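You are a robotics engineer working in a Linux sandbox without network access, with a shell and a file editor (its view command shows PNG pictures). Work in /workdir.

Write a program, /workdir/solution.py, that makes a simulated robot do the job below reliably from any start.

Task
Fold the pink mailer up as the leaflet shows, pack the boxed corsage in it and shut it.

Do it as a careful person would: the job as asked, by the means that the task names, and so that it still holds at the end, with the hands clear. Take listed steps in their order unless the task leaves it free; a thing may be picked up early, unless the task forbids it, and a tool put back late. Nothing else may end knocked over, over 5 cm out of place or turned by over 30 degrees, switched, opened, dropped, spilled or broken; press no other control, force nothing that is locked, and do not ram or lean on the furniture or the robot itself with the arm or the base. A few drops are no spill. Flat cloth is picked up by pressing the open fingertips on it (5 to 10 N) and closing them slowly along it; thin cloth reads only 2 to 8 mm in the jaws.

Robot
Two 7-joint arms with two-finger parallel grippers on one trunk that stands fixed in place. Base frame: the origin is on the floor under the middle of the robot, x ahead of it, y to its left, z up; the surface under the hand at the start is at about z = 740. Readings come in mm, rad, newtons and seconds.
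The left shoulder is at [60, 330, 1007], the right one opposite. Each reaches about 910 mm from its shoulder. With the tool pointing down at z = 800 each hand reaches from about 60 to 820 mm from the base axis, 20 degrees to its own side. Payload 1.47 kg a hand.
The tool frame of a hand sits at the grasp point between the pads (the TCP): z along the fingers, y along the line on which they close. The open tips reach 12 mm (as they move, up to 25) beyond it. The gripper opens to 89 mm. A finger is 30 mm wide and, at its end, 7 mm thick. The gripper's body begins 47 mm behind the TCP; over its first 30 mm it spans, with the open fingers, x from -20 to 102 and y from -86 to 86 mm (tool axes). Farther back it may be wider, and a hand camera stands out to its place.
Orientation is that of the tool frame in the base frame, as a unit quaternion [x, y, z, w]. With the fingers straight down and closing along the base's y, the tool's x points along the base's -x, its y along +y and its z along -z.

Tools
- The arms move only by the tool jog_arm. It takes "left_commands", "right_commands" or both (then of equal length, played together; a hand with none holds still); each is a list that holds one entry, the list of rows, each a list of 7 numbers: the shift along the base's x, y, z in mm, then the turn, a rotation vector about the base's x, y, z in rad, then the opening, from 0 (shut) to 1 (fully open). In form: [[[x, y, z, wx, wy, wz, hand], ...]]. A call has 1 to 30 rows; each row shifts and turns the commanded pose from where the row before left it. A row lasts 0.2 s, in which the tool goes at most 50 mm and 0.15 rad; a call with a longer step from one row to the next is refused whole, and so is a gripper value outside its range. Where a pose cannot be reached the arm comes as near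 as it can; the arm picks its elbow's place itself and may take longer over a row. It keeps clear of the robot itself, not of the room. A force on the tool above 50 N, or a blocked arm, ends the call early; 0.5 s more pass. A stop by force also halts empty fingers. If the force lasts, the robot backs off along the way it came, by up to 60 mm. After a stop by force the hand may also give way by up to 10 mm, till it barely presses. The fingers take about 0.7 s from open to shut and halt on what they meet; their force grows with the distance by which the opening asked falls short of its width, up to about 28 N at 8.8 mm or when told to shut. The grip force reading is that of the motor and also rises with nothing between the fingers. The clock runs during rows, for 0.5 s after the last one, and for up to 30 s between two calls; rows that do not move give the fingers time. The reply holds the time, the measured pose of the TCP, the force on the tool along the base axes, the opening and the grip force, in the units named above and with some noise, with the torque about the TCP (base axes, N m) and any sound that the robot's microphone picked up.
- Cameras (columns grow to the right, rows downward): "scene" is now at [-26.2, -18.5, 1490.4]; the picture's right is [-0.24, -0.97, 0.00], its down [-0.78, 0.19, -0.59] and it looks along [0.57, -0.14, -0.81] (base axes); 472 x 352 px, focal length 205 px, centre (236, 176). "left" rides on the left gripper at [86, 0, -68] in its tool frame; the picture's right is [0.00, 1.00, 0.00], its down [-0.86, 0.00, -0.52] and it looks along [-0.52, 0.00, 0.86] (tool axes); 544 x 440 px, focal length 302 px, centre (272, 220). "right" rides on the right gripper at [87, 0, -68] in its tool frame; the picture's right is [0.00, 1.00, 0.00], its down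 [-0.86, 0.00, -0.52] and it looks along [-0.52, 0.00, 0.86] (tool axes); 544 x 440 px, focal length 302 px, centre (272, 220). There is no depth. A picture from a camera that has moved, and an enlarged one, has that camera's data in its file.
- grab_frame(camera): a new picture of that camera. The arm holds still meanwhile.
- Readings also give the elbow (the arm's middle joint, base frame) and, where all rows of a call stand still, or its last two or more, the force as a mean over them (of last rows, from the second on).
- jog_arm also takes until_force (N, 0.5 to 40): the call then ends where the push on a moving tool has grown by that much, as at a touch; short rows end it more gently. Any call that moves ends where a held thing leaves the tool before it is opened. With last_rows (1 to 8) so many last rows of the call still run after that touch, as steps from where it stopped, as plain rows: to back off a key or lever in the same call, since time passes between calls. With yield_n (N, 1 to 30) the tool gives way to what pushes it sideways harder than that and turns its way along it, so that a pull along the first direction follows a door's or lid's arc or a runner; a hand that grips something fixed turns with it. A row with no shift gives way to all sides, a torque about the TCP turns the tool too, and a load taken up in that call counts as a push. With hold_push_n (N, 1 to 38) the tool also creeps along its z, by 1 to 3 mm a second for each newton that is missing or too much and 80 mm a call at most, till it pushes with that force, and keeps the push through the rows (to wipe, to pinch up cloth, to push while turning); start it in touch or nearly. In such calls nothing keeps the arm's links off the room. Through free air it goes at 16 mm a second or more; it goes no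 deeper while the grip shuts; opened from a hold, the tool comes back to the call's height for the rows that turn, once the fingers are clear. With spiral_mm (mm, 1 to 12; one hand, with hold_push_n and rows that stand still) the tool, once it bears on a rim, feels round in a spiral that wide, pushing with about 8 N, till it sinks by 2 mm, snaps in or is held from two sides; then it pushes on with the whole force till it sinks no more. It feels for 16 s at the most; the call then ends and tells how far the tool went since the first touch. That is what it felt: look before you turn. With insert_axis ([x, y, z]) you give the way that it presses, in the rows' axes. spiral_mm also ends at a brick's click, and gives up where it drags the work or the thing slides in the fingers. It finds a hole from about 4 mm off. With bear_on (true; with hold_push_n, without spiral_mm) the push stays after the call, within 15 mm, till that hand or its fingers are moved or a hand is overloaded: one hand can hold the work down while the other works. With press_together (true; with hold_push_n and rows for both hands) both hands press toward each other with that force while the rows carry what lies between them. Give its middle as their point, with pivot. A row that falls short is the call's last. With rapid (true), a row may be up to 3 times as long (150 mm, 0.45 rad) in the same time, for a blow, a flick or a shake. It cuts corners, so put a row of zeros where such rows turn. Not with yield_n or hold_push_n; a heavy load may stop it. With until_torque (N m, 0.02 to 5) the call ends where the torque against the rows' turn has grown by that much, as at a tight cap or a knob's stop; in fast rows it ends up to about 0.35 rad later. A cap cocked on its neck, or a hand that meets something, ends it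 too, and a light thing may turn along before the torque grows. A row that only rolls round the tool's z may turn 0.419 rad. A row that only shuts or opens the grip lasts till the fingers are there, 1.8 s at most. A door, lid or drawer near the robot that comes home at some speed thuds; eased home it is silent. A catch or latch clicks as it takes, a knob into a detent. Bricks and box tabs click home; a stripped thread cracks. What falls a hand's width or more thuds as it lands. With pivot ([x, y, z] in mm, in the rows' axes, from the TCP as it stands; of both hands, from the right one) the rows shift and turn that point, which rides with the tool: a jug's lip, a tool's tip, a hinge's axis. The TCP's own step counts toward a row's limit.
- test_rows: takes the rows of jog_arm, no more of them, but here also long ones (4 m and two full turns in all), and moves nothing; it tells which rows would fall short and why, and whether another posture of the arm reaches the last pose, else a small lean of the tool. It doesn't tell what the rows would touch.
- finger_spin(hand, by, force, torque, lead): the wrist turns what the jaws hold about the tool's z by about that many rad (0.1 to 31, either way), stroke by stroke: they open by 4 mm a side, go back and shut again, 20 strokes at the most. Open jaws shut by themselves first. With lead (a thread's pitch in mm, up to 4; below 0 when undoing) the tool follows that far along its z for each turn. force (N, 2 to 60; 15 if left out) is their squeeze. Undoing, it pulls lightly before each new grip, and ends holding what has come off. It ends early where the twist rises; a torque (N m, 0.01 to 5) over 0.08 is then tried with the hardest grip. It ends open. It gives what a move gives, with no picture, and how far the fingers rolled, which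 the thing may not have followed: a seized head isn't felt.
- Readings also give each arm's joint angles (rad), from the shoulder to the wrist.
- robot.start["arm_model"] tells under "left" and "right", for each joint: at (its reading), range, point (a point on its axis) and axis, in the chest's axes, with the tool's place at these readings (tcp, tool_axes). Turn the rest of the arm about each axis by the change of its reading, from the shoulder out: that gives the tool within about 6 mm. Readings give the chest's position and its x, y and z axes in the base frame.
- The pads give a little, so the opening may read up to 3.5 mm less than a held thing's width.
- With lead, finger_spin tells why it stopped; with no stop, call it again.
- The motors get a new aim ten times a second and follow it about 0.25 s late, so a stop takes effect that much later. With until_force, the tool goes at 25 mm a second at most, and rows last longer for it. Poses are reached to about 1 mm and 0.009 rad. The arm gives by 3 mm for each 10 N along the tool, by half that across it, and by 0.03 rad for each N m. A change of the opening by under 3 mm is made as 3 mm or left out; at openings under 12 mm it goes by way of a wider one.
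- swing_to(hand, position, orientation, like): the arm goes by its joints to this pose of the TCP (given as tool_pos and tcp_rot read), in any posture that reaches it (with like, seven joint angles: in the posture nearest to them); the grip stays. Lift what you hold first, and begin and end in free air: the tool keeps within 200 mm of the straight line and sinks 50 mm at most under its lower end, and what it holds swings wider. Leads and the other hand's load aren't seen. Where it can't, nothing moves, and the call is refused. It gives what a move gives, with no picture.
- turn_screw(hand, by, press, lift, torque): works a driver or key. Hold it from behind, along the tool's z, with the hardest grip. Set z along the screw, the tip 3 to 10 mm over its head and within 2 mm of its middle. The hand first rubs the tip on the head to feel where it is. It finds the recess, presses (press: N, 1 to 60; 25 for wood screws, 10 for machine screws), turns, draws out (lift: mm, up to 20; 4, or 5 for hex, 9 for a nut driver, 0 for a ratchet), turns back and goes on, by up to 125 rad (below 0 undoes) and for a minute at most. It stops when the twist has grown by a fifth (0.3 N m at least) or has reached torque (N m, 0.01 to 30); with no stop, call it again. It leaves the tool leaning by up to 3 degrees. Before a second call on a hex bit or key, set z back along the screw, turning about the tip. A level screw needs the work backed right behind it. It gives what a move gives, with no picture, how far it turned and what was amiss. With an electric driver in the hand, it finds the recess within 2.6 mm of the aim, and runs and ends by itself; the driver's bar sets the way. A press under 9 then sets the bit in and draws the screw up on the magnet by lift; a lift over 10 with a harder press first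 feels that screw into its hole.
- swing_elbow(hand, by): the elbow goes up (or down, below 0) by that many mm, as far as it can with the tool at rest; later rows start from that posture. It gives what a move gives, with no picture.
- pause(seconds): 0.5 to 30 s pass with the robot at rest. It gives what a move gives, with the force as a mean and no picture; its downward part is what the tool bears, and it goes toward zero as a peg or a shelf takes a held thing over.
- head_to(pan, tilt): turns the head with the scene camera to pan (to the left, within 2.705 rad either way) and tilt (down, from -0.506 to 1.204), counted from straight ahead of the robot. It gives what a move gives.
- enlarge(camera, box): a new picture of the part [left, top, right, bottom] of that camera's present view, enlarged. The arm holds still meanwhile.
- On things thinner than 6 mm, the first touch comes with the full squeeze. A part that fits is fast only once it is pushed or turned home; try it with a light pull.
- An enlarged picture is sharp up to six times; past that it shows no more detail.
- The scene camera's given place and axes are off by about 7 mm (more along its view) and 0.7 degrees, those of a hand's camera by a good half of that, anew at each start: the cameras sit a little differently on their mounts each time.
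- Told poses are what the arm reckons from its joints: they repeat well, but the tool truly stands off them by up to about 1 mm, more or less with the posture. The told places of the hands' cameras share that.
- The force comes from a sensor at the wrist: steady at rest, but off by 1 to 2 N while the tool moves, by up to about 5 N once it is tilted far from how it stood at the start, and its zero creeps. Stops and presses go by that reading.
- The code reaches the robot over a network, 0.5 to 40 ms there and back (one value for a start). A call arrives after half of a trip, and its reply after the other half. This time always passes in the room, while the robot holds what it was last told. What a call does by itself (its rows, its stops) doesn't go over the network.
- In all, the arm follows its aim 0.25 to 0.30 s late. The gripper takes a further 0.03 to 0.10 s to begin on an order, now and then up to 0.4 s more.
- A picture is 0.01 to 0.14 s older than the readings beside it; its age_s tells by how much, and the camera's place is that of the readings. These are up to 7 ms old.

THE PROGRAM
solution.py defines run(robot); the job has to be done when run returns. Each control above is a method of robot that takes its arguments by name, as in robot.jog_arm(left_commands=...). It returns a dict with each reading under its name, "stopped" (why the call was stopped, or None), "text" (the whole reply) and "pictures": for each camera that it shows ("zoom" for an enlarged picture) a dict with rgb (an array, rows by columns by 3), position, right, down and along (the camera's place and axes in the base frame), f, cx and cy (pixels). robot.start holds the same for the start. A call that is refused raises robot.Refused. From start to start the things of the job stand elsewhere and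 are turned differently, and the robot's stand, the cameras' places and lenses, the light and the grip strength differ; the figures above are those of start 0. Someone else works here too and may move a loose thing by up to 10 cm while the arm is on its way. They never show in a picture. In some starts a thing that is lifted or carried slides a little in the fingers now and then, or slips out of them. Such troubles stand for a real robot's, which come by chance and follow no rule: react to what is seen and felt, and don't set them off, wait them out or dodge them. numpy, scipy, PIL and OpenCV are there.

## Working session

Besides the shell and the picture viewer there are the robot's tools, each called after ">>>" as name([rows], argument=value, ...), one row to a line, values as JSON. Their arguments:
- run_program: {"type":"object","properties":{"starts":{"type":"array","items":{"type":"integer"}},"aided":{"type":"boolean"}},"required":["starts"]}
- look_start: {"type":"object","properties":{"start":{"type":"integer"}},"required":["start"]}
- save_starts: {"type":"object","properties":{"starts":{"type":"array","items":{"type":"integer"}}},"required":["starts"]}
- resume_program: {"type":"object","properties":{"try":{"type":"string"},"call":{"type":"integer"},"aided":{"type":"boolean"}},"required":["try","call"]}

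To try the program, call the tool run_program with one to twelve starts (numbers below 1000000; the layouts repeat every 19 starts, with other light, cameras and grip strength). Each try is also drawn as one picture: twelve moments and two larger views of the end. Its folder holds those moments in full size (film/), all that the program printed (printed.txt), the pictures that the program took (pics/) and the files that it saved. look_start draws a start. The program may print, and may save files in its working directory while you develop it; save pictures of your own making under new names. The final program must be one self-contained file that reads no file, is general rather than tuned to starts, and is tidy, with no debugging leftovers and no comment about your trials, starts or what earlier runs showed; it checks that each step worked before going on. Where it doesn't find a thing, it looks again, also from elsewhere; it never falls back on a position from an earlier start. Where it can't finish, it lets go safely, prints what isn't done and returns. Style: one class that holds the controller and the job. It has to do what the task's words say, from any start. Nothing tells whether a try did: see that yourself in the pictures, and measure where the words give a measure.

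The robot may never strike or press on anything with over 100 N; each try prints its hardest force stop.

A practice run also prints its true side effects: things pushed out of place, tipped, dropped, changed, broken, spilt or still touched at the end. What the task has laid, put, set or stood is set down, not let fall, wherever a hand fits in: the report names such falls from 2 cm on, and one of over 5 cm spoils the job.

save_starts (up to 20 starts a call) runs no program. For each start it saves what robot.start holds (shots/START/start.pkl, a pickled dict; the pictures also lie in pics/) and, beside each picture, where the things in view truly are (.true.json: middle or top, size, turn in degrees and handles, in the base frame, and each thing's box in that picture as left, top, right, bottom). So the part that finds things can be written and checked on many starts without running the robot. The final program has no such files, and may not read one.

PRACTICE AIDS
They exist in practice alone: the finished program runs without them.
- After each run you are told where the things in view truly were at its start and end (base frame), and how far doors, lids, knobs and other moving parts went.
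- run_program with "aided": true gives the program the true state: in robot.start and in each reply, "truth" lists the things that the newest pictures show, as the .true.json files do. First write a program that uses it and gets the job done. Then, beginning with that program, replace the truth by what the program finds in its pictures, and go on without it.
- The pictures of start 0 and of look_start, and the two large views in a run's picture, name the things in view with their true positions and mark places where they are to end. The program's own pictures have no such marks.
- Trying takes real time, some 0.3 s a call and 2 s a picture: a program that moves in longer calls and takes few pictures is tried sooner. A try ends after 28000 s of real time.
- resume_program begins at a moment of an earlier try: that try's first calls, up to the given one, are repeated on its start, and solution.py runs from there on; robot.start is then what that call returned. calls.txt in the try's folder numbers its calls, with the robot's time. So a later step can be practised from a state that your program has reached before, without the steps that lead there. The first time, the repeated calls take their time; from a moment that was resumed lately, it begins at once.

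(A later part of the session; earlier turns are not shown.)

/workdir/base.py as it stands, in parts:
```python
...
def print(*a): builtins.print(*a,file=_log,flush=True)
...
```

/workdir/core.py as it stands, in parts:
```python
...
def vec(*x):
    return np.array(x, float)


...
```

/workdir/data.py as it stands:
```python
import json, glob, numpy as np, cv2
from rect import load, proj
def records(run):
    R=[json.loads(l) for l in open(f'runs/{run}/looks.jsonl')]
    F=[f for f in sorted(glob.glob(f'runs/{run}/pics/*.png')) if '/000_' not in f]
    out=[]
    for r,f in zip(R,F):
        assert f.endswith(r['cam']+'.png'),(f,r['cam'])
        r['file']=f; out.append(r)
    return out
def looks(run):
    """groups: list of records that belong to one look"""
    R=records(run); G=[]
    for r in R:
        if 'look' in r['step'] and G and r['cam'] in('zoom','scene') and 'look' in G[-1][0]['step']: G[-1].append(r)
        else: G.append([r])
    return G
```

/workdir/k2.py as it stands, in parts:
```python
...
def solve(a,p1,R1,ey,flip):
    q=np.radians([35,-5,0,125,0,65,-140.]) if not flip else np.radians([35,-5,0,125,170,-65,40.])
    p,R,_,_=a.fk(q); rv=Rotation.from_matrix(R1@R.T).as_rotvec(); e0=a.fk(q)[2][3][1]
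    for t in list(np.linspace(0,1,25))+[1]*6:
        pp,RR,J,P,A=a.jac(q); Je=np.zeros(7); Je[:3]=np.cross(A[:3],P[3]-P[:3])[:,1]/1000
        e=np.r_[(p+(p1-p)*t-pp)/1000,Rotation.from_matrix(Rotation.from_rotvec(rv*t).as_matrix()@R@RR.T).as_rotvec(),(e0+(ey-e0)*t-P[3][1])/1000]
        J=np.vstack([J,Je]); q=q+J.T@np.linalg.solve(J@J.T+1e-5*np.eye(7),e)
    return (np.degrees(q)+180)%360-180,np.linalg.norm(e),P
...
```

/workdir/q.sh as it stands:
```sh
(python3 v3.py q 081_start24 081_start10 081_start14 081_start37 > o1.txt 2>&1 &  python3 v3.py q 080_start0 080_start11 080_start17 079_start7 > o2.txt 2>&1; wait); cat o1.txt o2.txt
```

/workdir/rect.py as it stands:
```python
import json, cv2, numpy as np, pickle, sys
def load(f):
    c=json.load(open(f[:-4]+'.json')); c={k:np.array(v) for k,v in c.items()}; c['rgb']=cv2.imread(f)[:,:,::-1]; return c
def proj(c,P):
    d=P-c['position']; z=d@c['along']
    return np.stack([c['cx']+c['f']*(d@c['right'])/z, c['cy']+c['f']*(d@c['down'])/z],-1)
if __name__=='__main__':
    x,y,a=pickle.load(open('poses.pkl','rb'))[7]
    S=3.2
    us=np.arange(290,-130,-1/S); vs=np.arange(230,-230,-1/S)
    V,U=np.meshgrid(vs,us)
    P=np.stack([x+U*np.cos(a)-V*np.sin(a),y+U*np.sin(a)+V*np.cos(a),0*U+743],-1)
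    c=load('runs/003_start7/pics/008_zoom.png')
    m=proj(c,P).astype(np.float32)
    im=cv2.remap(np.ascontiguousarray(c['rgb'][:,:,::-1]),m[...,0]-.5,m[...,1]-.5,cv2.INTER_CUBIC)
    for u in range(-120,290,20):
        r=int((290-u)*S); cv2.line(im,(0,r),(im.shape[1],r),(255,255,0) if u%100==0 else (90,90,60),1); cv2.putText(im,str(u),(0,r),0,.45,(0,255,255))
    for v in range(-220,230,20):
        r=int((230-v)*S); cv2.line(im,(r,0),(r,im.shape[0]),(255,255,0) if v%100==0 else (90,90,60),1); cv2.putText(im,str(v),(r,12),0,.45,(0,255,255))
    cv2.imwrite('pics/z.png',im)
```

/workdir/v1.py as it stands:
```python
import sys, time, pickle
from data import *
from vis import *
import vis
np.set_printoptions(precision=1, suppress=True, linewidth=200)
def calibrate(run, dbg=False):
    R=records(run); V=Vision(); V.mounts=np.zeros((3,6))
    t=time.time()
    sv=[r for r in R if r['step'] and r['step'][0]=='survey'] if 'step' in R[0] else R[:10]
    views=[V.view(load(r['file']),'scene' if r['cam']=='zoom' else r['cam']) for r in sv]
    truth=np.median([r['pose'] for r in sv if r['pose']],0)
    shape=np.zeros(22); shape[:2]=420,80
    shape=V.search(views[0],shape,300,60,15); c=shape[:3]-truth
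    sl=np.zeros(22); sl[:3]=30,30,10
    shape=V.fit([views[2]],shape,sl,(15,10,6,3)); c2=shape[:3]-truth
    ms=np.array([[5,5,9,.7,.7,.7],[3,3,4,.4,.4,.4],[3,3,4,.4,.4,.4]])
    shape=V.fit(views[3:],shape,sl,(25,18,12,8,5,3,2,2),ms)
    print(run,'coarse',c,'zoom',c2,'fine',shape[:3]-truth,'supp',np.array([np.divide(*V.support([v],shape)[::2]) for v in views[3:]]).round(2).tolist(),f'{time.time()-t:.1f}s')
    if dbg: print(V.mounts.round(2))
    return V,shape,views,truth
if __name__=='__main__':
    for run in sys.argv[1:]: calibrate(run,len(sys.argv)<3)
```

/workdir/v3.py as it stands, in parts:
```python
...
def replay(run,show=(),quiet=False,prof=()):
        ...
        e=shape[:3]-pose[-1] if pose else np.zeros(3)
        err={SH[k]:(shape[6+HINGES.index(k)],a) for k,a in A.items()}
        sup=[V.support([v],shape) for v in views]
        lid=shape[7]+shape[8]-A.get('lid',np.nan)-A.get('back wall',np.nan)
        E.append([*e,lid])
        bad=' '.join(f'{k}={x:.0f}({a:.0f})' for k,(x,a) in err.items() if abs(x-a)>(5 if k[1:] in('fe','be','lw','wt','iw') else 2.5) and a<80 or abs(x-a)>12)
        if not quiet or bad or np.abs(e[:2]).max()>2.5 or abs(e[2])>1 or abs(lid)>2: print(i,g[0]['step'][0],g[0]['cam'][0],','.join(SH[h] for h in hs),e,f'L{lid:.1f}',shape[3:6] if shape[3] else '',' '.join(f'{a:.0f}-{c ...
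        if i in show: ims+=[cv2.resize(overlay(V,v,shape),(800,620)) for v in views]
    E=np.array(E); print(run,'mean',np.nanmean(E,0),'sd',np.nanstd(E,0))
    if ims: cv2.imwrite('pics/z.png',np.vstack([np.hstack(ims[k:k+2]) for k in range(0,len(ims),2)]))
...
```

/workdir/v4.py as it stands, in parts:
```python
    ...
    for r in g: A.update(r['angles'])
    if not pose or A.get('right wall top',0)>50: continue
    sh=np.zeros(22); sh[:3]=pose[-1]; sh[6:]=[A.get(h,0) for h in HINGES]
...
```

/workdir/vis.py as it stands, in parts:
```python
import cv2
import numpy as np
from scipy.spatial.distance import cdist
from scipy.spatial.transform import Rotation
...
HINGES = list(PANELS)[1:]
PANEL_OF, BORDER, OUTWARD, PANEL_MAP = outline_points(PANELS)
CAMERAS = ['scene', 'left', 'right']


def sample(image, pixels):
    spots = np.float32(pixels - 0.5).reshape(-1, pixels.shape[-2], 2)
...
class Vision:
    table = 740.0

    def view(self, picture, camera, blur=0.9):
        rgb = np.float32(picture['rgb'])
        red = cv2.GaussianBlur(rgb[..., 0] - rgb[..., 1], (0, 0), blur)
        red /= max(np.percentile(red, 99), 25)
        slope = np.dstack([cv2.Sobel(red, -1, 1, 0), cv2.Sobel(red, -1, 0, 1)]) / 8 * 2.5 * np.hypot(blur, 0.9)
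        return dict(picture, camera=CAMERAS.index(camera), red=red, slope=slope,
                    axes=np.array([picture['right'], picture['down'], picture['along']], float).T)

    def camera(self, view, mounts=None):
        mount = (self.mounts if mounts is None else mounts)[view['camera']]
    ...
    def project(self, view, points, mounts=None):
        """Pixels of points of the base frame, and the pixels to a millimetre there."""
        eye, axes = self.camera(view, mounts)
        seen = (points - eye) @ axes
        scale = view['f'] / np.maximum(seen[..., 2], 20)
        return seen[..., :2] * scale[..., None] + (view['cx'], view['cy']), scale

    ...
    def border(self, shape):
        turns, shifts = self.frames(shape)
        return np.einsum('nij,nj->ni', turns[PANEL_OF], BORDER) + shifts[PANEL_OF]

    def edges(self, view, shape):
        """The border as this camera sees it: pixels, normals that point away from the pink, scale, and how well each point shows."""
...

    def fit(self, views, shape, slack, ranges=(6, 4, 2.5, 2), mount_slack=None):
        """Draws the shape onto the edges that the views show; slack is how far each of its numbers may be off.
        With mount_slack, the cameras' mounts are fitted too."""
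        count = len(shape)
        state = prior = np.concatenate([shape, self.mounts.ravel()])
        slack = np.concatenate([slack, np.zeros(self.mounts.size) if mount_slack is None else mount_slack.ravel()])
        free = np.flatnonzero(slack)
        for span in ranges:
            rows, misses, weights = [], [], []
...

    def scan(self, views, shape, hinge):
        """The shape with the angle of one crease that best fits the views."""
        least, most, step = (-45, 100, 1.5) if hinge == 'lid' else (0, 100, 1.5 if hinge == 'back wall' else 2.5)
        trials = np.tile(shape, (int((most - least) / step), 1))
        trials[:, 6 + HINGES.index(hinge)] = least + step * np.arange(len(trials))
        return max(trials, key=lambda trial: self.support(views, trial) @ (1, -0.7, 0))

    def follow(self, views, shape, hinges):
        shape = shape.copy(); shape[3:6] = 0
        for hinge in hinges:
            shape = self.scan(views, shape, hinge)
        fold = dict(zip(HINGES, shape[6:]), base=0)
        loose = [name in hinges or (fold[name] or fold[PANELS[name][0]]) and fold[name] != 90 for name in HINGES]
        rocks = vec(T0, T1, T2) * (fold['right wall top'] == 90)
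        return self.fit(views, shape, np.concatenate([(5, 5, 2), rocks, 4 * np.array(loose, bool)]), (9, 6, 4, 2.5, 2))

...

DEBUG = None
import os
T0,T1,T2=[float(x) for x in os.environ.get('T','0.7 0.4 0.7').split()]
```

```bash
cd /workdir && cat > v5.py <<'E'
from v1 import *
np.set_printoptions(precision=2, suppress=True, linewidth=200)
class V2(Vision):
    def camera(self, view, mounts=None):
        return Vision.camera(self, view, (self.mounts if mounts is None else mounts)[:,:6])
    def project(self, view, points, mounts=None):
        M=(self.mounts if mounts is None else mounts); m=M[view['camera']]
        eye, axes = self.camera(view, M)
        seen = (points - eye) @ axes
        scale = view['f'] / np.maximum(seen[..., 2], 20)
        q=seen[..., :2]/np.maximum(seen[..., 2:], 20); r2=np.minimum((q**2).sum(-1,keepdims=True),1.5)
        q=q*(1+m[6]/100+m[7]/100*r2)+m[8:10]/100
        return q*view['f'] + (view['cx'], view['cy']), scale
def go(run):
    V=V2(); V.mounts=np.zeros((3,10))
    V.mounts[:,:6]=calibrate(run)[0].mounts
    items=[]; A={}
    for i,g in enumerate(looks(run)):
        pose=[r['pose'] for r in g if r['pose']]
        for r in g: A.update(r['angles'])
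        if not pose or A.get('right wall top',0)>50: continue
        sh=np.zeros(22); sh[:3]=pose[-1]; sh[6:]=[A.get(h,0) for h in HINGES]
        for r in g[:2]:
            if r['cam']!='scene': items.append((i,r['step'][0],V.view(load(r['file']),'scene' if r['cam']=='zoom' else r['cam']),sh))
    for ex in ([.001]*4,[2,.001,.001,.001],[2,3,.001,.001],[2,3,1,1]):
        ms=np.array([[5,5,9,.7,.7,.7]+[.001]*4,[3,3,4,.4,.4,.4]+ex,[3,3,4,.4,.4,.4]+ex])
        for span in (6,4,3,2):
            rows=[];mis=[];W=[];C=[]
            for i,st,view,sh in items:
                pixels,normals,scale,shows=V.edges(view,sh)
                offsets = np.linspace(-span, span, 33)[:, None] * np.maximum(scale, 0.8) / scale
                fall = V.fall(view, pixels + normals * (offsets * scale)[..., None], normals)
                best = np.argmax(fall * np.hanning(49)[8:-8, None], 0), np.arange(len(scale))
                near = (np.abs(offsets - offsets[best]) * scale < 1.6) * np.maximum(fall - 0.6 * fall[best], 0)
                worth, shows = shows, (shows > 0) & (near.sum(0) > 0) & (fall.max(0) > 0.17)
                P=V.border(sh); f=lambda m: np.sum(V.project(view,P,m.reshape(3,10))[0]*normals,1)/scale
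                m=V.mounts.ravel(); h=f(m)
                rows.append(np.array([(f(m+.1*np.eye(30)[k])-h)*10 if k//10==view['camera'] else 0*h for k in range(30)]).T[shows]); mis.append((offsets*near).sum(0)[shows]/near.sum(0)[shows]); W.append(worth[shows]); C.append(0*W[-1]+view['camera'])
            J,m_,w,C=np.vstack(rows),np.concatenate(mis),np.concatenate(W),np.concatenate(C); step=np.zeros(30); st=ms.ravel()**-2.
            for width in span*vec(1,.6,.4):
                pull=J.T*w/(1+((m_-J@step)/width)**2)**2
                step=np.linalg.solve(pull@J+np.diag(st),pull@m_-st*V.mounts.ravel())
            V.mounts=V.mounts+step.reshape(3,10)
        print(ex,[(np.abs(m_[C==c]).mean().round(2),m_[C==c].mean().round(2),(C==c).sum()) for c in range(3)]); print(V.mounts[1:])
for r in sys.argv[1:]: go(r)
E
(python3 v5.py 080_start0 080_start11 > o1.txt & python3 v5.py 081_start14 081_start10 > o2.txt; wait); cat o1.txt o2.txt | sed 's/np.float64//g;s/np.int64//g'
```

```text
080_start0 coarse [-6.4  -4.    0.75] zoom [-6.67  4.25  0.38] fine [-1.24  0.15  0.26] supp [0.85, 0.76, 0.95, 0.94, 0.96, 0.85, 0.89] 1.5s
[0.001, 0.001, 0.001, 0.001] [((0.48), (-0.18), (9944)), ((0.65), (-0.11), (1711)), ((0.66), (-0.12), (3900))]
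[[ 3.82  0.81  3.49  0.05  0.27 -0.02  0.    0.   -0.   -0.  ]
 [-1.73  0.35  3.48  0.32  0.04  0.27  0.   -0.    0.    0.  ]]
[2, 0.001, 0.001, 0.001] [((0.48), (-0.18), (9944)), ((0.68), (-0.15), (1481)), ((0.66), (-0.13), (3902))]
[[ 4.84  0.84  2.07  0.04  0.   -0.06  0.68 -0.   -0.    0.  ]
 [-1.73  0.36  3.57  0.32  0.04  0.27 -0.03 -0.    0.    0.  ]]
[2, 3, 0.001, 0.001] [((0.48), (-0.18), (9944)), ((0.71), (-0.03), (1716)), ((0.65), (-0.13), (3904))]
[[ 4.85  0.84  1.37  0.04 -0.   -0.04  1.12 -0.24 -0.    0.  ]
 [-1.69  0.09  3.9   0.26  0.03  0.28  0.17 -0.69  0.    0.  ]]
[2, 3, 1, 1] [((0.48), (-0.18), (9944)), ((0.73), (-0.03), (1640)), ((0.65), (-0.14), (3892))]
[[ 5.07  0.82  2.32  0.01 -0.12 -0.09  0.42  0.34 -0.11  0.06]
 [-1.64  0.22  3.89  0.18  0.04  0.28  0.15 -0.65  0.06  0.21]]
080_start11 coarse [-2.6   2.    1.78] zoom [-6.48  6.35  0.38] fine [-0.45  0.03  0.  ] supp [0.86, 0.91, 0.72, 0.92, 0.89, 0.88, 0.84] 1.4s
[0.001, 0.001, 0.001, 0.001] [((0.42), (-0.12), (8980)), ((0.45), (-0.04), (2066)), ((0.47), (-0.11), (3174))]
[[ 3.17  0.15 -0.79  0.17  0.14 -0.04  0.    0.   -0.    0.  ]
 [-1.98  2.01  2.48  0.26  0.09 -0.26  0.   -0.   -0.    0.  ]]
[2, 0.001, 0.001, 0.001] [((0.42), (-0.12), (8980)), ((0.44), (-0.04), (2070)), ((0.47), (-0.11), (3181))]
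[[ 3.28  0.07 -2.13  0.14  0.11 -0.03  0.5   0.   -0.    0.  ]
 [-2.02  1.97  1.78  0.25  0.1  -0.26  0.28 -0.   -0.    0.  ]]
[2, 3, 0.001, 0.001] [((0.42), (-0.12), (8980)), ((0.44), (-0.04), (2074)), ((0.46), (-0.11), (3175))]
[[ 3.29  0.09 -2.13  0.15  0.11 -0.03  0.49  0.04 -0.    0.  ]
 [-2.01  1.92  1.87  0.24  0.1  -0.26  0.33 -0.17 -0.    0.  ]]
[2, 3, 1, 1] [((0.42), (-0.12), (8980)), ((0.44), (-0.08), (1831)), ((0.47), (-0.12), (3094))]
[[ 3.55  0.36 -1.4   0.16 -0.03 -0.07  0.13  0.1  -0.16  0.08]
 [-2.37  2.05  1.46  0.12 -0.   -0.25  0.44 -0.18 -0.34  0.26]]
081_start14 coarse [10.4  -1.2  -0.92] zoom [ 5.79  4.6  -0.15] fine [ 1.38 -0.75 -0.29] supp [0.95, 0.91, 0.95, 0.99, 0.91, 0.96, 0.9] 1.6s
[0.001, 0.001, 0.001, 0.001] [((0.48), (-0.2), (9527)), ((0.62), (-0.1), (1827)), ((0.65), (0.04), (3520))]
[[-0.5   3.43  3.15 -0.2   0.21  0.04 -0.   -0.    0.   -0.  ]
 [-2.37 -1.41  0.19  0.58 -0.2  -0.56  0.    0.    0.    0.  ]]
[2, 0.001, 0.001, 0.001] [((0.48), (-0.2), (9527)), ((0.59), (-0.1), (1818)), ((0.65), (0.04), (3520))]
[[-0.93  3.23  5.7  -0.22  0.33  0.02 -1.06  0.    0.   -0.  ]
 [-2.36 -1.43  0.01  0.58 -0.2  -0.55  0.07  0.    0.    0.  ]]
[2, 3, 0.001, 0.001] [((0.48), (-0.2), (9527)), ((0.59), (-0.1), (1818)), ((0.65), (0.04), (3520))]
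[[-0.93  3.23  5.69 -0.22  0.33  0.01 -1.06  0.    0.   -0.  ]
 [-2.35 -1.42 -0.01  0.58 -0.2  -0.55  0.06  0.03  0.    0.  ]]
[2, 3, 1, 1] [((0.48), (-0.2), (9527)), ((0.55), (-0.08), (1410)), ((0.64), (0.01), (3508))]
[[-1.27  2.18  5.84  0.14  0.28 -0.   -0.95  0.14 -0.26 -1.18]
 [-1.89 -1.4   0.32  0.54 -0.07 -0.56 -0.05 -0.02  0.45  0.09]]
081_start10 coarse [ 8.   13.2  -1.97] zoom [ 8.33  7.45 -0.47] fine [ 1.27 -0.28  0.06] supp [0.99, 0.92, 0.98, 0.98, 0.91, 0.91, 0.94] 1.5s
[0.001, 0.001, 0.001, 0.001] [((0.48), (-0.2), (9339)), ((0.54), (0.01), (1961)), ((0.5), (0.07), (3412))]
[[ 2.55 -0.85  4.83  0.14  0.29  0.22 -0.   -0.   -0.   -0.  ]
 [ 1.43 -1.22  6.55  0.33 -0.12 -0.14  0.    0.    0.    0.  ]]
[2, 0.001, 0.001, 0.001] [((0.48), (-0.2), (9339)), ((0.52), (0.0), (1948)), ((0.5), (0.07), (3415))]
[[ 2.15 -1.14  6.71  0.1   0.37  0.21 -0.72 -0.   -0.   -0.  ]
 [ 1.43 -1.23  6.42  0.32 -0.13 -0.14  0.06  0.    0.    0.  ]]
[2, 3, 0.001, 0.001] [((0.48), (-0.2), (9339)), ((0.52), (0.0), (1946)), ((0.5), (0.07), (3415))]
[[ 2.15 -1.18  6.71  0.09  0.37  0.21 -0.67 -0.11 -0.   -0.  ]
 [ 1.42 -1.14  6.36  0.35 -0.12 -0.14 -0.05  0.28  0.    0.  ]]
[2, 3, 1, 1] [((0.48), (-0.2), (9339)), ((0.51), (-0.01), (1757)), ((0.49), (0.05), (3418))]
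[[ 1.59 -1.74  6.64  0.34  0.2   0.19 -0.49 -0.23 -0.64 -0.76]
 [ 1.63 -0.98  6.4   0.25 -0.06 -0.15 -0.07  0.25  0.21  0.26]]
```

```bash
cd /workdir && cp vis.py vis_v2.py && python3 - <<'E'
s=open('vis.py').read()
s=s.replace("""CAMERAS = ['scene', 'left', 'right']
""","""CAMERAS = ['scene', 'left', 'right']
MOUNT_SLACK = np.array([[5, 5, 9, 0.7, 0.7, 0.7], [3, 3, 4, 0.4, 0.4, 0.4], [3, 3, 4, 0.4, 0.4, 0.4]])
VIEW_SLACK = np.repeat([[JS, JS / 15], [JH, JA], [JH, JA]], 3, 1)
""").replace("import cv2\n","import cv2, os\nJS,JH,JA=[float(x) for x in os.environ.get('J','0.4 0.8 0.15').split()]\n",1)
s=s.replace("""    table = 740.0
""","""    table = 740.0
    def __init__(self):
        self.mounts, self.knowledge = np.zeros((3, 6)), np.diag(MOUNT_SLACK.ravel() ** -2.0)
""")
s=s.replace("red=red, slope=slope,","red=red, slope=slope, nudge=np.zeros(6),")
s=s.replace("""    def camera(self, view, mounts=None):
        mount = (self.mounts if mounts is None else mounts)[view['camera']]
""","""    def camera(self, view, change=0.0):
        mount = self.mounts[view['camera']] + view['nudge'] + change
""").replace("def project(self, view, points, mounts=None)","def project(self, view, points, change=0.0)").replace("self.camera(view, mounts)","self.camera(view, change)")
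a=s.index("    def fit("); b=s.index("    def scan(")
s=s[:a]+'''    def misses(self, view, shape, span):
        """Looks across the border for the end of the pink: which points find it, their normals, how far off it is and how sure."""
        pixels, normals, scale, shows = self.edges(view, shape)
        offsets = np.linspace(-span, span, 33)[:, None] * np.maximum(scale, 0.8) / scale
        fall = self.fall(view, pixels + normals * (offsets * scale)[..., None], normals)
        best = np.argmax(fall * np.hanning(49)[8:-8, None], 0), np.arange(len(scale))
        near = (np.abs(offsets - offsets[best]) * scale < 1.6) * np.maximum(fall - 0.6 * fall[best], 0)
        found = (shows > 0) & (fall[best] > 0.17)
        weights = shows * np.clip(2.5 * fall[best], 0, 1) ** 2 / (0.6 + view['f'] / scale / 400) ** 2
        return found, (normals / scale[:, None])[found], (offsets * near).sum(0)[found] / near.sum(0)[found], weights[found]

    def fit(self, views, shape, slack, spans, learn=False):
        """Draws the shape onto the edges that the views show; slack is how far each of its numbers may be off.
        The cameras' mounts and each view's own small error are fitted with it; with learn, the mounts are kept."""
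        free, mounts = np.flatnonzero(slack), self.mounts
        stiff = block_diag(np.diag(slack[free] ** -2.0), self.knowledge, *[np.diag(VIEW_SLACK[view['camera']] ** -2.0) for view in views])
        change, first, prior = np.zeros(len(stiff)), len(free), shape
        for view in views:
            view['nudge'] = np.zeros(6)
        for span in spans:
            points = np.array([self.border(shape + step) for step in (0, *0.1 * np.eye(len(shape))[free])])
            rows, misses, weights = [], [], []
            for number, view in enumerate(views):
                found, normals, miss, weight = self.misses(view, shape, span)
                pixels = [*self.project(view, points[:, found])[0], *[self.project(view, points[0, found], step)[0] for step in 0.1 * np.eye(6)]]
                slopes = np.sum((pixels[1:] - pixels[0]) * normals, 2).T * 10
                cameras = np.eye(3 + len(views))[[view['camera'], 3 + number]].sum(0)
                rows.append(np.hstack([slopes[:, :first], np.kron(cameras, slopes[:, first:])]))
                misses.append(miss)
                weights.append(weight)
            rows, misses, weights, step = np.vstack(rows), np.concatenate(misses), np.concatenate(weights), 0 * change
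            for width in span * vec(1, 0.6, 0.4, 0.3):
                pull = rows.T * weights / (1 + ((misses - rows @ step) / width) ** 2) ** 2
                step = np.linalg.solve(pull @ rows + stiff, pull @ misses - stiff @ change)
            change += step
            shape, self.mounts = prior + change[:first] @ np.eye(len(shape))[free], mounts + change[first:first + 18].reshape(3, 6)
            for view, nudge in zip(views, change[first + 18:].reshape(-1, 6)):
                view['nudge'] = nudge
        if learn:
            self.knowledge = np.linalg.inv(np.linalg.inv(pull @ rows + stiff)[first:first + 18, first:first + 18])
        else:
            for view in views:
                view['nudge'] += (self.mounts - mounts)[view['camera']]
            self.mounts = mounts
        return shape

'''+s[b:]
s=s.replace("from scipy.spatial.distance","from scipy.linalg import block_diag\nfrom scipy.spatial.distance")
s=s.replace("(9, 6, 4, 2.5, 2))","(9, 6, 4, 2.5, 2), LEARN and not rocks[0])").replace("DEBUG = None\n","LEARN=int(os.environ.get('LEARN',1))\n")
open('vis.py','w').write(s)
s=open('v1.py').read()
s=s.replace("(25,18,12,8,5,3,2,2),ms)","(25,18,12,8,5,3,2,2),True)")
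open('v1.py','w').write(s)
s=open('v3.py').read()
s=s.replace("print(run,'mean',np.nanmean(E,0),'sd',np.nanstd(E,0))","print(run,'mean',np.nanmean(E,0),'sd',np.nanstd(E,0),'rms',np.sqrt(np.mean(E[:-1,:2]**2)).round(2))")
open('v3.py','w').write(s)
E
bash q.sh
```

```text
23 back_over r bw [-0.4 -0.2 -0.1] L-0.6  109-0/110 262-4/371 tf=-3(2) 
24 tow r  [-0.2 -0.4 -0.3] L0.4  89-2/103 186-1/370 tf=-3(2) 
25 tow r  [-0.2 -0.1 -0.2] L0.7  89-1/101 212-1/371 tf=-3(2) 
26 hold r  [-0.4 -0.5 -0.2] Lnan  83-1/87 293-7/372 tf=-2(2) 
61 shut r lid [-0.1 11.3 -0.1] L-0.2 [-0.2  0.  -0. ] 51-27/81 115-58/240  
081_start24 mean [-0.2 -0.   0.  -0.1] sd [0.3 1.7 0.2 0.4] rms 0.36
21 back_over r bw [ 1.6  0.4 -0.1] L-1.6  99-1/107 292-5/371 tf=-1(2) lid=4(7) 
22 tow r  [ 1.3  0.4 -0.2] L-0.3  83-2/104 200-1/370 tf=-1(2) 
23 tow r  [ 1.3  0.4 -0. ] L0.3  71-2/103 247-4/372 tf=-1(2) 
42 tuck r lid,tf [ 0.9 -0.3 -0. ] L1.1 [ 0.3  0.  -0. ] 54-23/88 236-34/311 lid=-13(-16) 
081_start10 mean [ 1.2 -0.1 -0.  -0.2] sd [0.3 0.3 0.1 0.4] rms 0.91
21 back_over r bw [ 1.7 -0.9 -0. ] L-1.6  109-0/110 281-7/377 lid=4(8) 
42 tuck r lid,tf [ 2.2 -0.6  0.1] L1.4 [-0.4  0.   0.1] 50-22/86 231-35/312 lid=-12(-16) 
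081_start14 mean [ 1.6 -0.6 -0.1 -0.1] sd [0.3 0.3 0.1 0.5] rms 1.27
22 back_over r bw [ 1.   0.9 -0. ] L-2.0  97-1/107 259-6/371 tf=-1(2) lid=3(8) 
43 tuck r lid,tf [0.7 1.  0.3] L1.1 [0.6 0.  0.1] 59-23/89 222-43/308 lid=-13(-16) 
081_start37 mean [ 0.7  0.5  0.  -0.1] sd [0.3 0.3 0.1 0.5] rms 0.71
19 back_wall r bw [-0.8 -0.1  0. ] L-1.5  113-13/126 327-6/391 lid=9(12) 
23 back_over r bw [-0.4 -0.2  0.1] L-3.1  183-0/187 319-4/369 lid=10(14) tf=11(2) 
24 tow r  [-0.6 -0.2  0.1] L-2.0  82-4/103 279-1/369 tf=7(2) 
25 tow r  [-0.7  0.1 -0. ] L-0.3  85-2/104 232-4/369 tf=7(2) 
26 hold r  [-0.3 -0.5  0. ] L-1.2  84-2/86 297-7/371 tf=5(2) 
080_start0 mean [-0.6 -0.1  0.1 -0.6] sd [0.4 0.7 0.1 0.7] rms 0.71
21 back_over r bw [-0.2  0.5 -0.1] L-1.3  105-0/107 287-7/370 tf=-2(2) 
22 tow r  [-0.3  0.5 -0.1] L-0.2  68-2/104 203-2/370 tf=-2(2) 
23 tow r  [-0.1  0.6  0.2] L0.1  63-7/103 257-5/371 tf=-2(2) 
080_start11 mean [-0.2  0.6  0.1 -0.2] sd [0.3 0.3 0.1 0.4] rms 0.53
22 back_over r bw [-0.3  0.4  0. ] L-1.8  102-0/106 285-36/372 lid=4(8) 
54 pack r  [ 0.2  0.9 -0.2] L-5.5 [-0.3  0.1  0. ] 37-31/128 166-38/288 rwt=90(79) 
55 steady l  [-0.3  0.6  0. ] L-0.2 [0.2 0.1 0.2] 197-16/246 165-38/282 rwt=90(79) 
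56 shut r lid [ 0.   0.6 -0. ] L-0.5 [ 0.2 -0.1  0. ] 127-7/169 196-35/279 rwt=90(79) 
57 shut r lid [0.1 0.8 0.1] L-0.6 [ 0.1  0.  -0. ] 41-19/62 160-53/242 rwt=90(79) 
080_start17 mean [-0.4  0.3  0.1 -0.3] sd [0.3 0.4 0.1 1.1] rms 0.5
21 back_over r bw [ 0.1 -0.9  0.3] L-1.2  107-0/110 274-5/368 tf=-2(2) 
079_start7 mean [-0.1 -0.8  0.1 -0.3] sd [0.3 0.2 0.1 0.4] rms 0.63
```

```bash
cd /workdir && cat > v6.py <<'E'
import json,glob,numpy as np
np.set_printoptions(precision=0,suppress=True)
for f in sorted(glob.glob('runs/*/looks.jsonl')):
    R=[json.loads(l) for l in open(f)]; last=None; lc=None; out=[]
    for r in R:
        st=r.get('step',['?'])
        if r.get('pose'):
            p=np.array(r['pose'])
            if last is not None and np.linalg.norm(p[:2]-last[:2])>8 and st[0] not in('tow','lid_back'): out.append(f"M{r['n']} {st[0]} {(p-last)}")
            last=p
        if r.get('corsage'):
            c=np.array(r['corsage']['centre']+[r['corsage']['yaw']])
            if lc is not None and np.linalg.norm(c[:3]-lc[:3])>5: out.append(f"C{r['n']} {st[0]} {(c-lc)}")
            lc=c
    print(f.split('/')[1],len(R),*out,sep=' | ')
E
python3 v6.py | tail -60 | cut -c1-250; ls runs/081_start24
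```

```text
020_start3 | 4
021_start3 | 3
022_start3 | 4
024_start3 | 13
025_start3 | 13 | M93 ? [8. 4. 6.]
026_start3 | 7
027_start3 | 7 | C57 ? [-42. -80.   0.   3.]
028_start3 | 7
030_start3 | 7
031_start3 | 2
049_start3 | 7
059_start3 | 1
064_start3 | 1
067_start3 | 2
068_start3 | 2
069_start3 | 2
070_start3 | 2
071_start3 | 2
072_start3 | 3
073_start3 | 3
074_start3 | 5 | C181 ? [-100.  248.    3.  -67.]
075_start3 | 5 | C181 ? [-100.  248.    3.  -67.]
076_start0 | 11
076_start11 | 11
076_start14 | 11
076_start2 | 11
076_start5 | 11
076_start7 | 11
076_start9 | 11
077_start0 | 18 | M34 drag [19. 36. 10.] | M39 drag [ 8. 18.  6.] | M44 drag [0. 9. 4.]
077_start17 | 18 | M33 drag [-18. -28.   6.] | M38 drag [-12. -18.   4.] | M43 drag [-8. -9.  2.]
077_start18 | 18 | M33 drag [ 28.  -8. -15.]
077_start7 | 40 | M34 drag [ 1. 25. -1.] | M39 drag [-2. 15. -1.]
078_start0 | 9 | M16 look [-25. 122.  30.] | M27 look [ 45. 109.   1.]
078_start11 | 3
079_start0 | 58 | M40 drag [-2. 67. 30.] | M110 drag [-12. 166.  -3.] | M120 drag [-14.  -2.   3.]
079_start11 | 56 | M36 drag [-39.  17. -38.] | M103 drag [75. 24.  0.]
079_start17 | 56 | M38 drag [-50. -61.  16.] | M105 drag [  7. 100.  -0.]
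079_start7 | 56 | M37 drag [-5. 47. -3.] | M106 drag [118.  25.  -1.]
080_start0 | 112 | M40 drag [-3. 67. 30.]
080_start11 | 146 | M37 drag [-38.  17. -38.] | C308 pack [-151.  281.    3. -268.]
080_start17 | 149 | M39 drag [-51. -61.  16.] | C324 pack [-173.  315.    3.  -30.]
080_start7 | 22 | M38 drag [-5. 47. -3.]
081_start10 | 151 | M39 drag [ 29. 133.   8.] | C317 pack [-17.  57.   0.  -5.] | C324 pack [-46. 304.  71.  -1.] | C329 pack [  0.  -1. -68.   0.]
081_start14 | 147 | M38 drag [ 23.  49. -20.] | C318 pack [-239.  347.   73.   50.] | C323 pack [  0.  -1. -70.   0.]
081_start24 | 153 | M37 drag [-72. -26. -19.] | C329 pack [-84. 274.  71. 104.] | C334 pack [  0.  -1. -68.   0.] | M357 shut [-1. -8. -0.] | C357 shut [ 0. -7.  0.  0.]
081_start37 | 150 | M36 drag [-34. -10. -39.] | C319 pack [-19. 326.  72.   8.] | C324 pack [  0.   1. -68.   1.]
calls.txt
film
film.png
log.txt
looks.jsonl
pics
printed.txt
q.jsonl
solution.py
```

```bash
cd /workdir && grep -n "corsage" runs/081_start10/log.txt | cut -c1-170; python3 - <<'E'
import json
for r in map(json.loads,open('runs/081_start10/looks.jsonl')):
    if r['step'][0]=='pack': print(r['n'],r['cam'],r['step'],r['corsage'] and (r['corsage']['centre'],r['corsage']['yaw']),r['hands']['right'])
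print(r['corsage'])
E
tail -12 runs/081_start24/log.txt | cut -c1-200; cat runs/081_start10/printed.txt | head
```

```text
72:[315 428s] corsage held r[  58.5 -359.7   33.8] F[-0.4 -2.7 26.4] w44 bw=89 fw=90 lid=-28 liw=92 llw=88 lwt=88 riw=92 rlw=86 rwt=87 tf=58 | d[-0.4  0.2] 0.3 
73:[318 432s] corsage at [  36.1 -304.2    0. ] -88 bw=89 fw=90 lid=-28 liw=92 llw=88 lwt=88 riw=92 rlw=86 rwt=87 tf=58 | d[-0.4  0.2] 0.3 
74:[322 435s] corsage held r[  36.1 -304.    21.6] F[-0.1 -0.5  0. ] w54 bw=89 fw=90 lid=-28 liw=92 llw=88 lwt=88 riw=92 rlw=86 rwt=87 tf=58 | d[-0.4  0.2] 0.3 
75:[327 444s] corsage down 0.6 r[-7.1 -0.5 23.4] F[ 0.1 -0.7  0.7] w54 bw=89 fw=90 lid=-28 liw=92 llw=88 lwt=88 riw=92 rlw=86 rwt=87 tf=58 | d[-0.4  0. ] 0.4 
76:[330 447s] corsage at [-6.8 -0.7  3. ] -89 bw=89 fw=90 lid=-28 liw=92 llw=88 lwt=88 riw=92 rlw=86 rwt=87 tf=58 | d[-0.4  0. ] 0.4 
309 scene ['pack', 'find_corsage', 'picture'] ([477.0, -224.0, 757.0], 97.0) [[402.3, -43.5, 869.2], [-0.011, 0.989, 0.002, 0.15], 30.2]
310 zoom ['pack', 'find_corsage'] ([477.0, -224.0, 757.0], 97.0) [[402.3, -43.5, 869.2], [-0.011, 0.989, 0.002, 0.15], 30.2]
313 right ['pack', 'pick', 'find_corsage', 'picture'] ([477.0, -224.0, 757.0], 97.0) [[477.0, -223.9, 912.1], [0.663, 0.749, 0.0, 0.0], 80.3]
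314 zoom ['pack', 'pick', 'find_corsage'] ([477.0, -224.0, 757.0], 97.0) [[477.0, -223.9, 912.1], [0.663, 0.749, 0.0, 0.0], 80.3]
317 right ['pack', 'find_corsage', 'picture'] ([460.0, -167.0, 757.0], 92.0) [[476.4, -224.2, 880.0], [0.663, 0.749, 0.001, 0.0], 79.9]
318 zoom ['pack', 'find_corsage'] ([460.0, -167.0, 757.0], 92.0) [[476.4, -224.2, 880.0], [0.663, 0.749, 0.001, 0.0], 79.9]
320 right ['pack', 'pick', 'find_corsage', 'picture'] ([460.0, -167.0, 757.0], 92.0) [[459.5, -166.9, 912.3], [0.695, 0.719, 0.001, 0.001], 79.9]
321 zoom ['pack', 'pick', 'find_corsage'] ([460.0, -167.0, 757.0], 92.0) [[459.5, -166.9, 912.3], [0.695, 0.719, 0.001, 0.001], 79.9]
324 right ['pack', 'set_down', 'find_corsage', 'picture'] ([414.0, 137.0, 828.0], 91.0) [[413.6, 136.3, 853.3], [0.704, 0.71, 0.0, -0.002], 54.0]
325 zoom ['pack', 'set_down', 'find_corsage'] ([414.0, 137.0, 828.0], 91.0) [[413.6, 136.3, 853.3], [0.704, 0.71, 0.0, -0.002], 54.0]
329 right ['pack', 'find_corsage', 'picture'] ([414.0, 136.0, 760.0], 91.0) [[376.1, 135.6, 892.4], [0.704, 0.71, 0.003, 0.001], 61.9]
330 zoom ['pack', 'find_corsage'] ([414.0, 136.0, 760.0], 91.0) [[376.1, 135.6, 892.4], [0.704, 0.71, 0.003, 0.001], 61.9]
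[332 458s] corsage down 0.0 r[-7.2 -0.1 24.6] F[-0.3 -0.1  0.2] w54 bw=89 fw=90 lid=-27 llw=85 lwt=88 riw=92 rlw=85 rwt=88 tf=57 | d[ 0.8 -0.2] -0.0 
[335 461s] corsage at [-7.6 -0.9  3. ] -89 bw=89 fw=90 lid=-27 llw=85 lwt=88 riw=92 rlw=85 rwt=88 tf=57 | d[ 0.8 -0.2] -0.0 
[335 461s] plan left stay 1.37 best 0.48+0.00 [  80.  -32. -110.  136.   27.   66.  137.] bw=89 fw=90 lid=-27 llw=85 lwt=88 riw=92 rlw=85 rwt=88 tf=57 | d[ 0.8 -0.2] -0.0 
[348 476s] drawn r[-46.7 -15.3 137. ] F[ 0.5 -0.7  2.7] w89 l[-6.7 89.2 65.1] F[-2.5  0.4 14.7] w0 bw=91 fw=90 lid=46 llw=88 lwt=88 riw=92 rlw=88 rwt=88 tf=47 | d[0. 0.] 0.0 
[349 480s] steered r[-28.8 -15.1  82.8] F[-1.6 -0.3  3.6] w46 l[-6.6 89.2 65. ] F[-1.6  0.  13.9] w0 bw=91 fw=90 lid=63 llw=88 lwt=88 riw=92 rlw=88 rwt=88 tf=106 | d[ 0.2 -0. ] 0.0 
STOP 350 stopped in row 10 (right hand): the held thing left the tool; the commanded pose is now the measured one
[351 484s] closed r[-35.  -15.8  64.6] F[-0.2 -0.1  0.1] w0 l[-7.2 89.8 45.9] F[-0.2 -0.6  0.4] w0 bw=91 fw=89 lid=90 lwt=88 riw=92 rwt=87 tf=90 | d[-1.1 -8. ] 0.0 
[352 485s] home r[-35.1 -14.8  59.2] F[-1.1 -1.4  3.9] w0 l[-7.3 89.8 45.9] F[-0.2 -0.6  0.3] w0 bw=91 fw=89 lid=92 lwt=88 riw=92 rwt=87 tf=88 | d[-1.1 -8. ] 0.0 
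OFF 353 left [ 1.3 -1.1  6. ] 0.002 [-0.  -0.6  0.5] 
[359 497s] shut bw=91 fw=89 lid=92 liw=92 lwt=88 riw=92 rwt=87 tf=88 | d[0. 0.] 0.0 
[363 508s] 10s bw=91 fw=89 lid=92 liw=92 lwt=88 riw=92 rwt=87 tf=88 | d[0. 0.] 0.0 
real 947Traceback (most recent call last):
  File "<stdin>", line 3, in <module>
IndexError: list index out of range
```

```bash
cd /workdir && python3 - <<'E'
from data import *
rows=[]
for run in ('081_start10','081_start14','081_start24','081_start37','080_start11','080_start17'):
    R=[r for r in records(run) if r['step'][0]=='pack' and 'find_corsage' in r['step']]
    R=[r for r in R if r['cam']!='scene']
    sel=[R[0],R[1]]+[r for r in R if 'set_down' in r['step']][:1]+R[-2:]
    sel=(sel+sel[-1:])[:5]
    rows.append(np.hstack([cv2.resize(cv2.imread(r['file']),(400,320),interpolation=cv2.INTER_AREA) for r in sel]))
cv2.imwrite('pics/z.png',np.vstack(rows))
print(R[0]['corsage'])
E
```

```text
Traceback (most recent call last):
  File "<stdin>", line 4, in <module>
IndexError: list index out of range
```

View /workdir/pics/z.png

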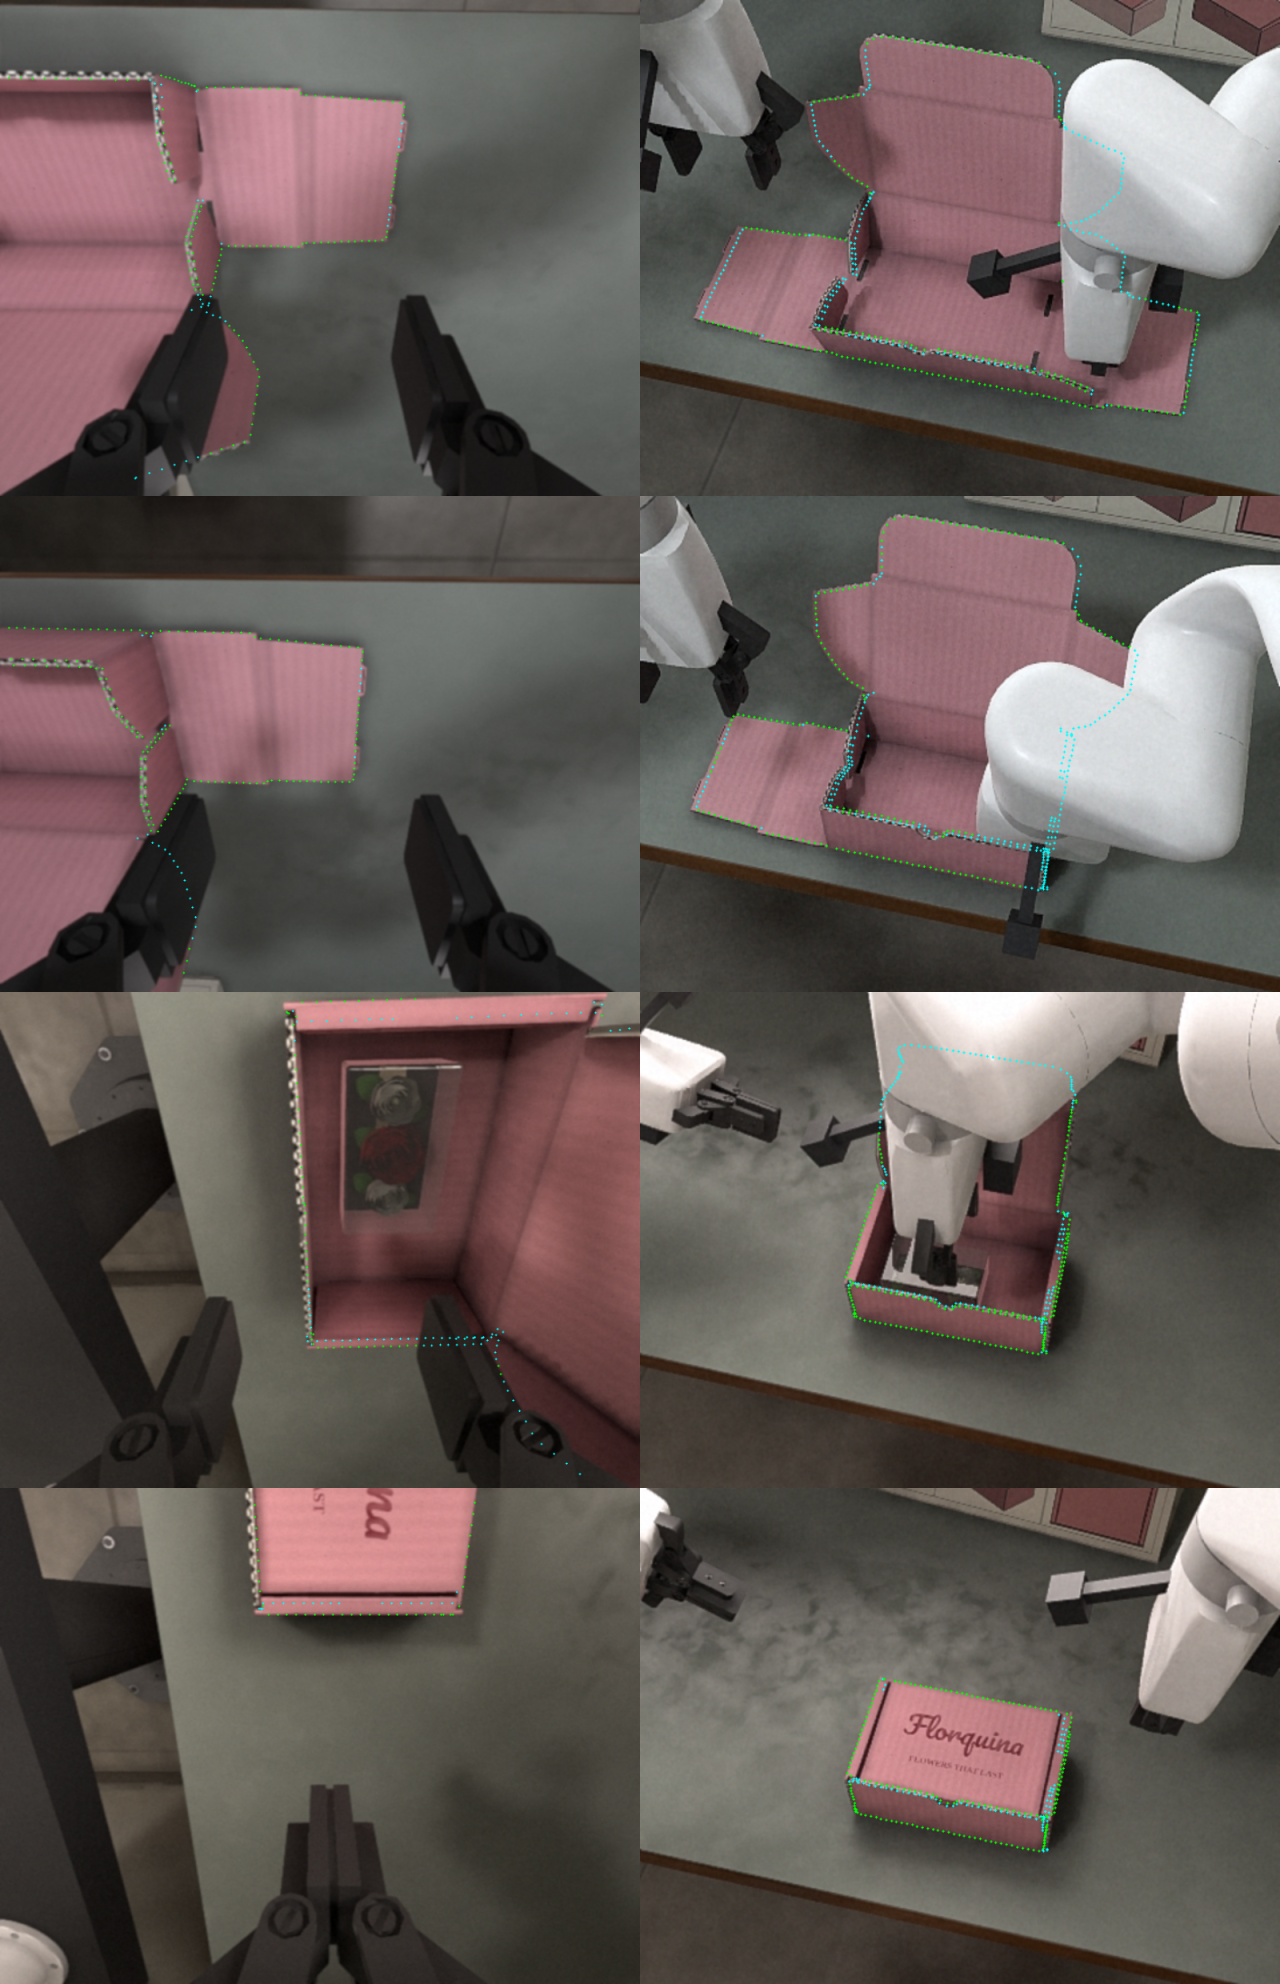

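```bash
cd /workdir && python3 - <<'E'
from data import *
rows=[]
for run in ('081_start10','081_start14','081_start24','081_start37','080_start11','080_start17'):
    R=[r for r in records(run) if 'find_corsage' in r['step']]
    R=[r for r in R if r['cam']!='scene']
    sel=[R[0],R[1]]+[r for r in R if 'set_down' in r['step']][:1]+R[-2:]
    sel=(sel+sel[-1:])[:5]
    rows.append(np.hstack([cv2.resize(cv2.imread(r['file']),(400,320),interpolation=cv2.INTER_AREA) for r in sel]))
cv2.imwrite('pics/z.png',np.vstack(rows))
print(R[0]['corsage'])
E
```

```text
{'name': 'boxed corsage', 'centre': [587.0, -150.0, 757.0], 'size': [94.0, 54.0, 34.0], 'yaw': -60.0, 'tilt': 0, 'foot_top_z': [740.0, 774.0]}
```

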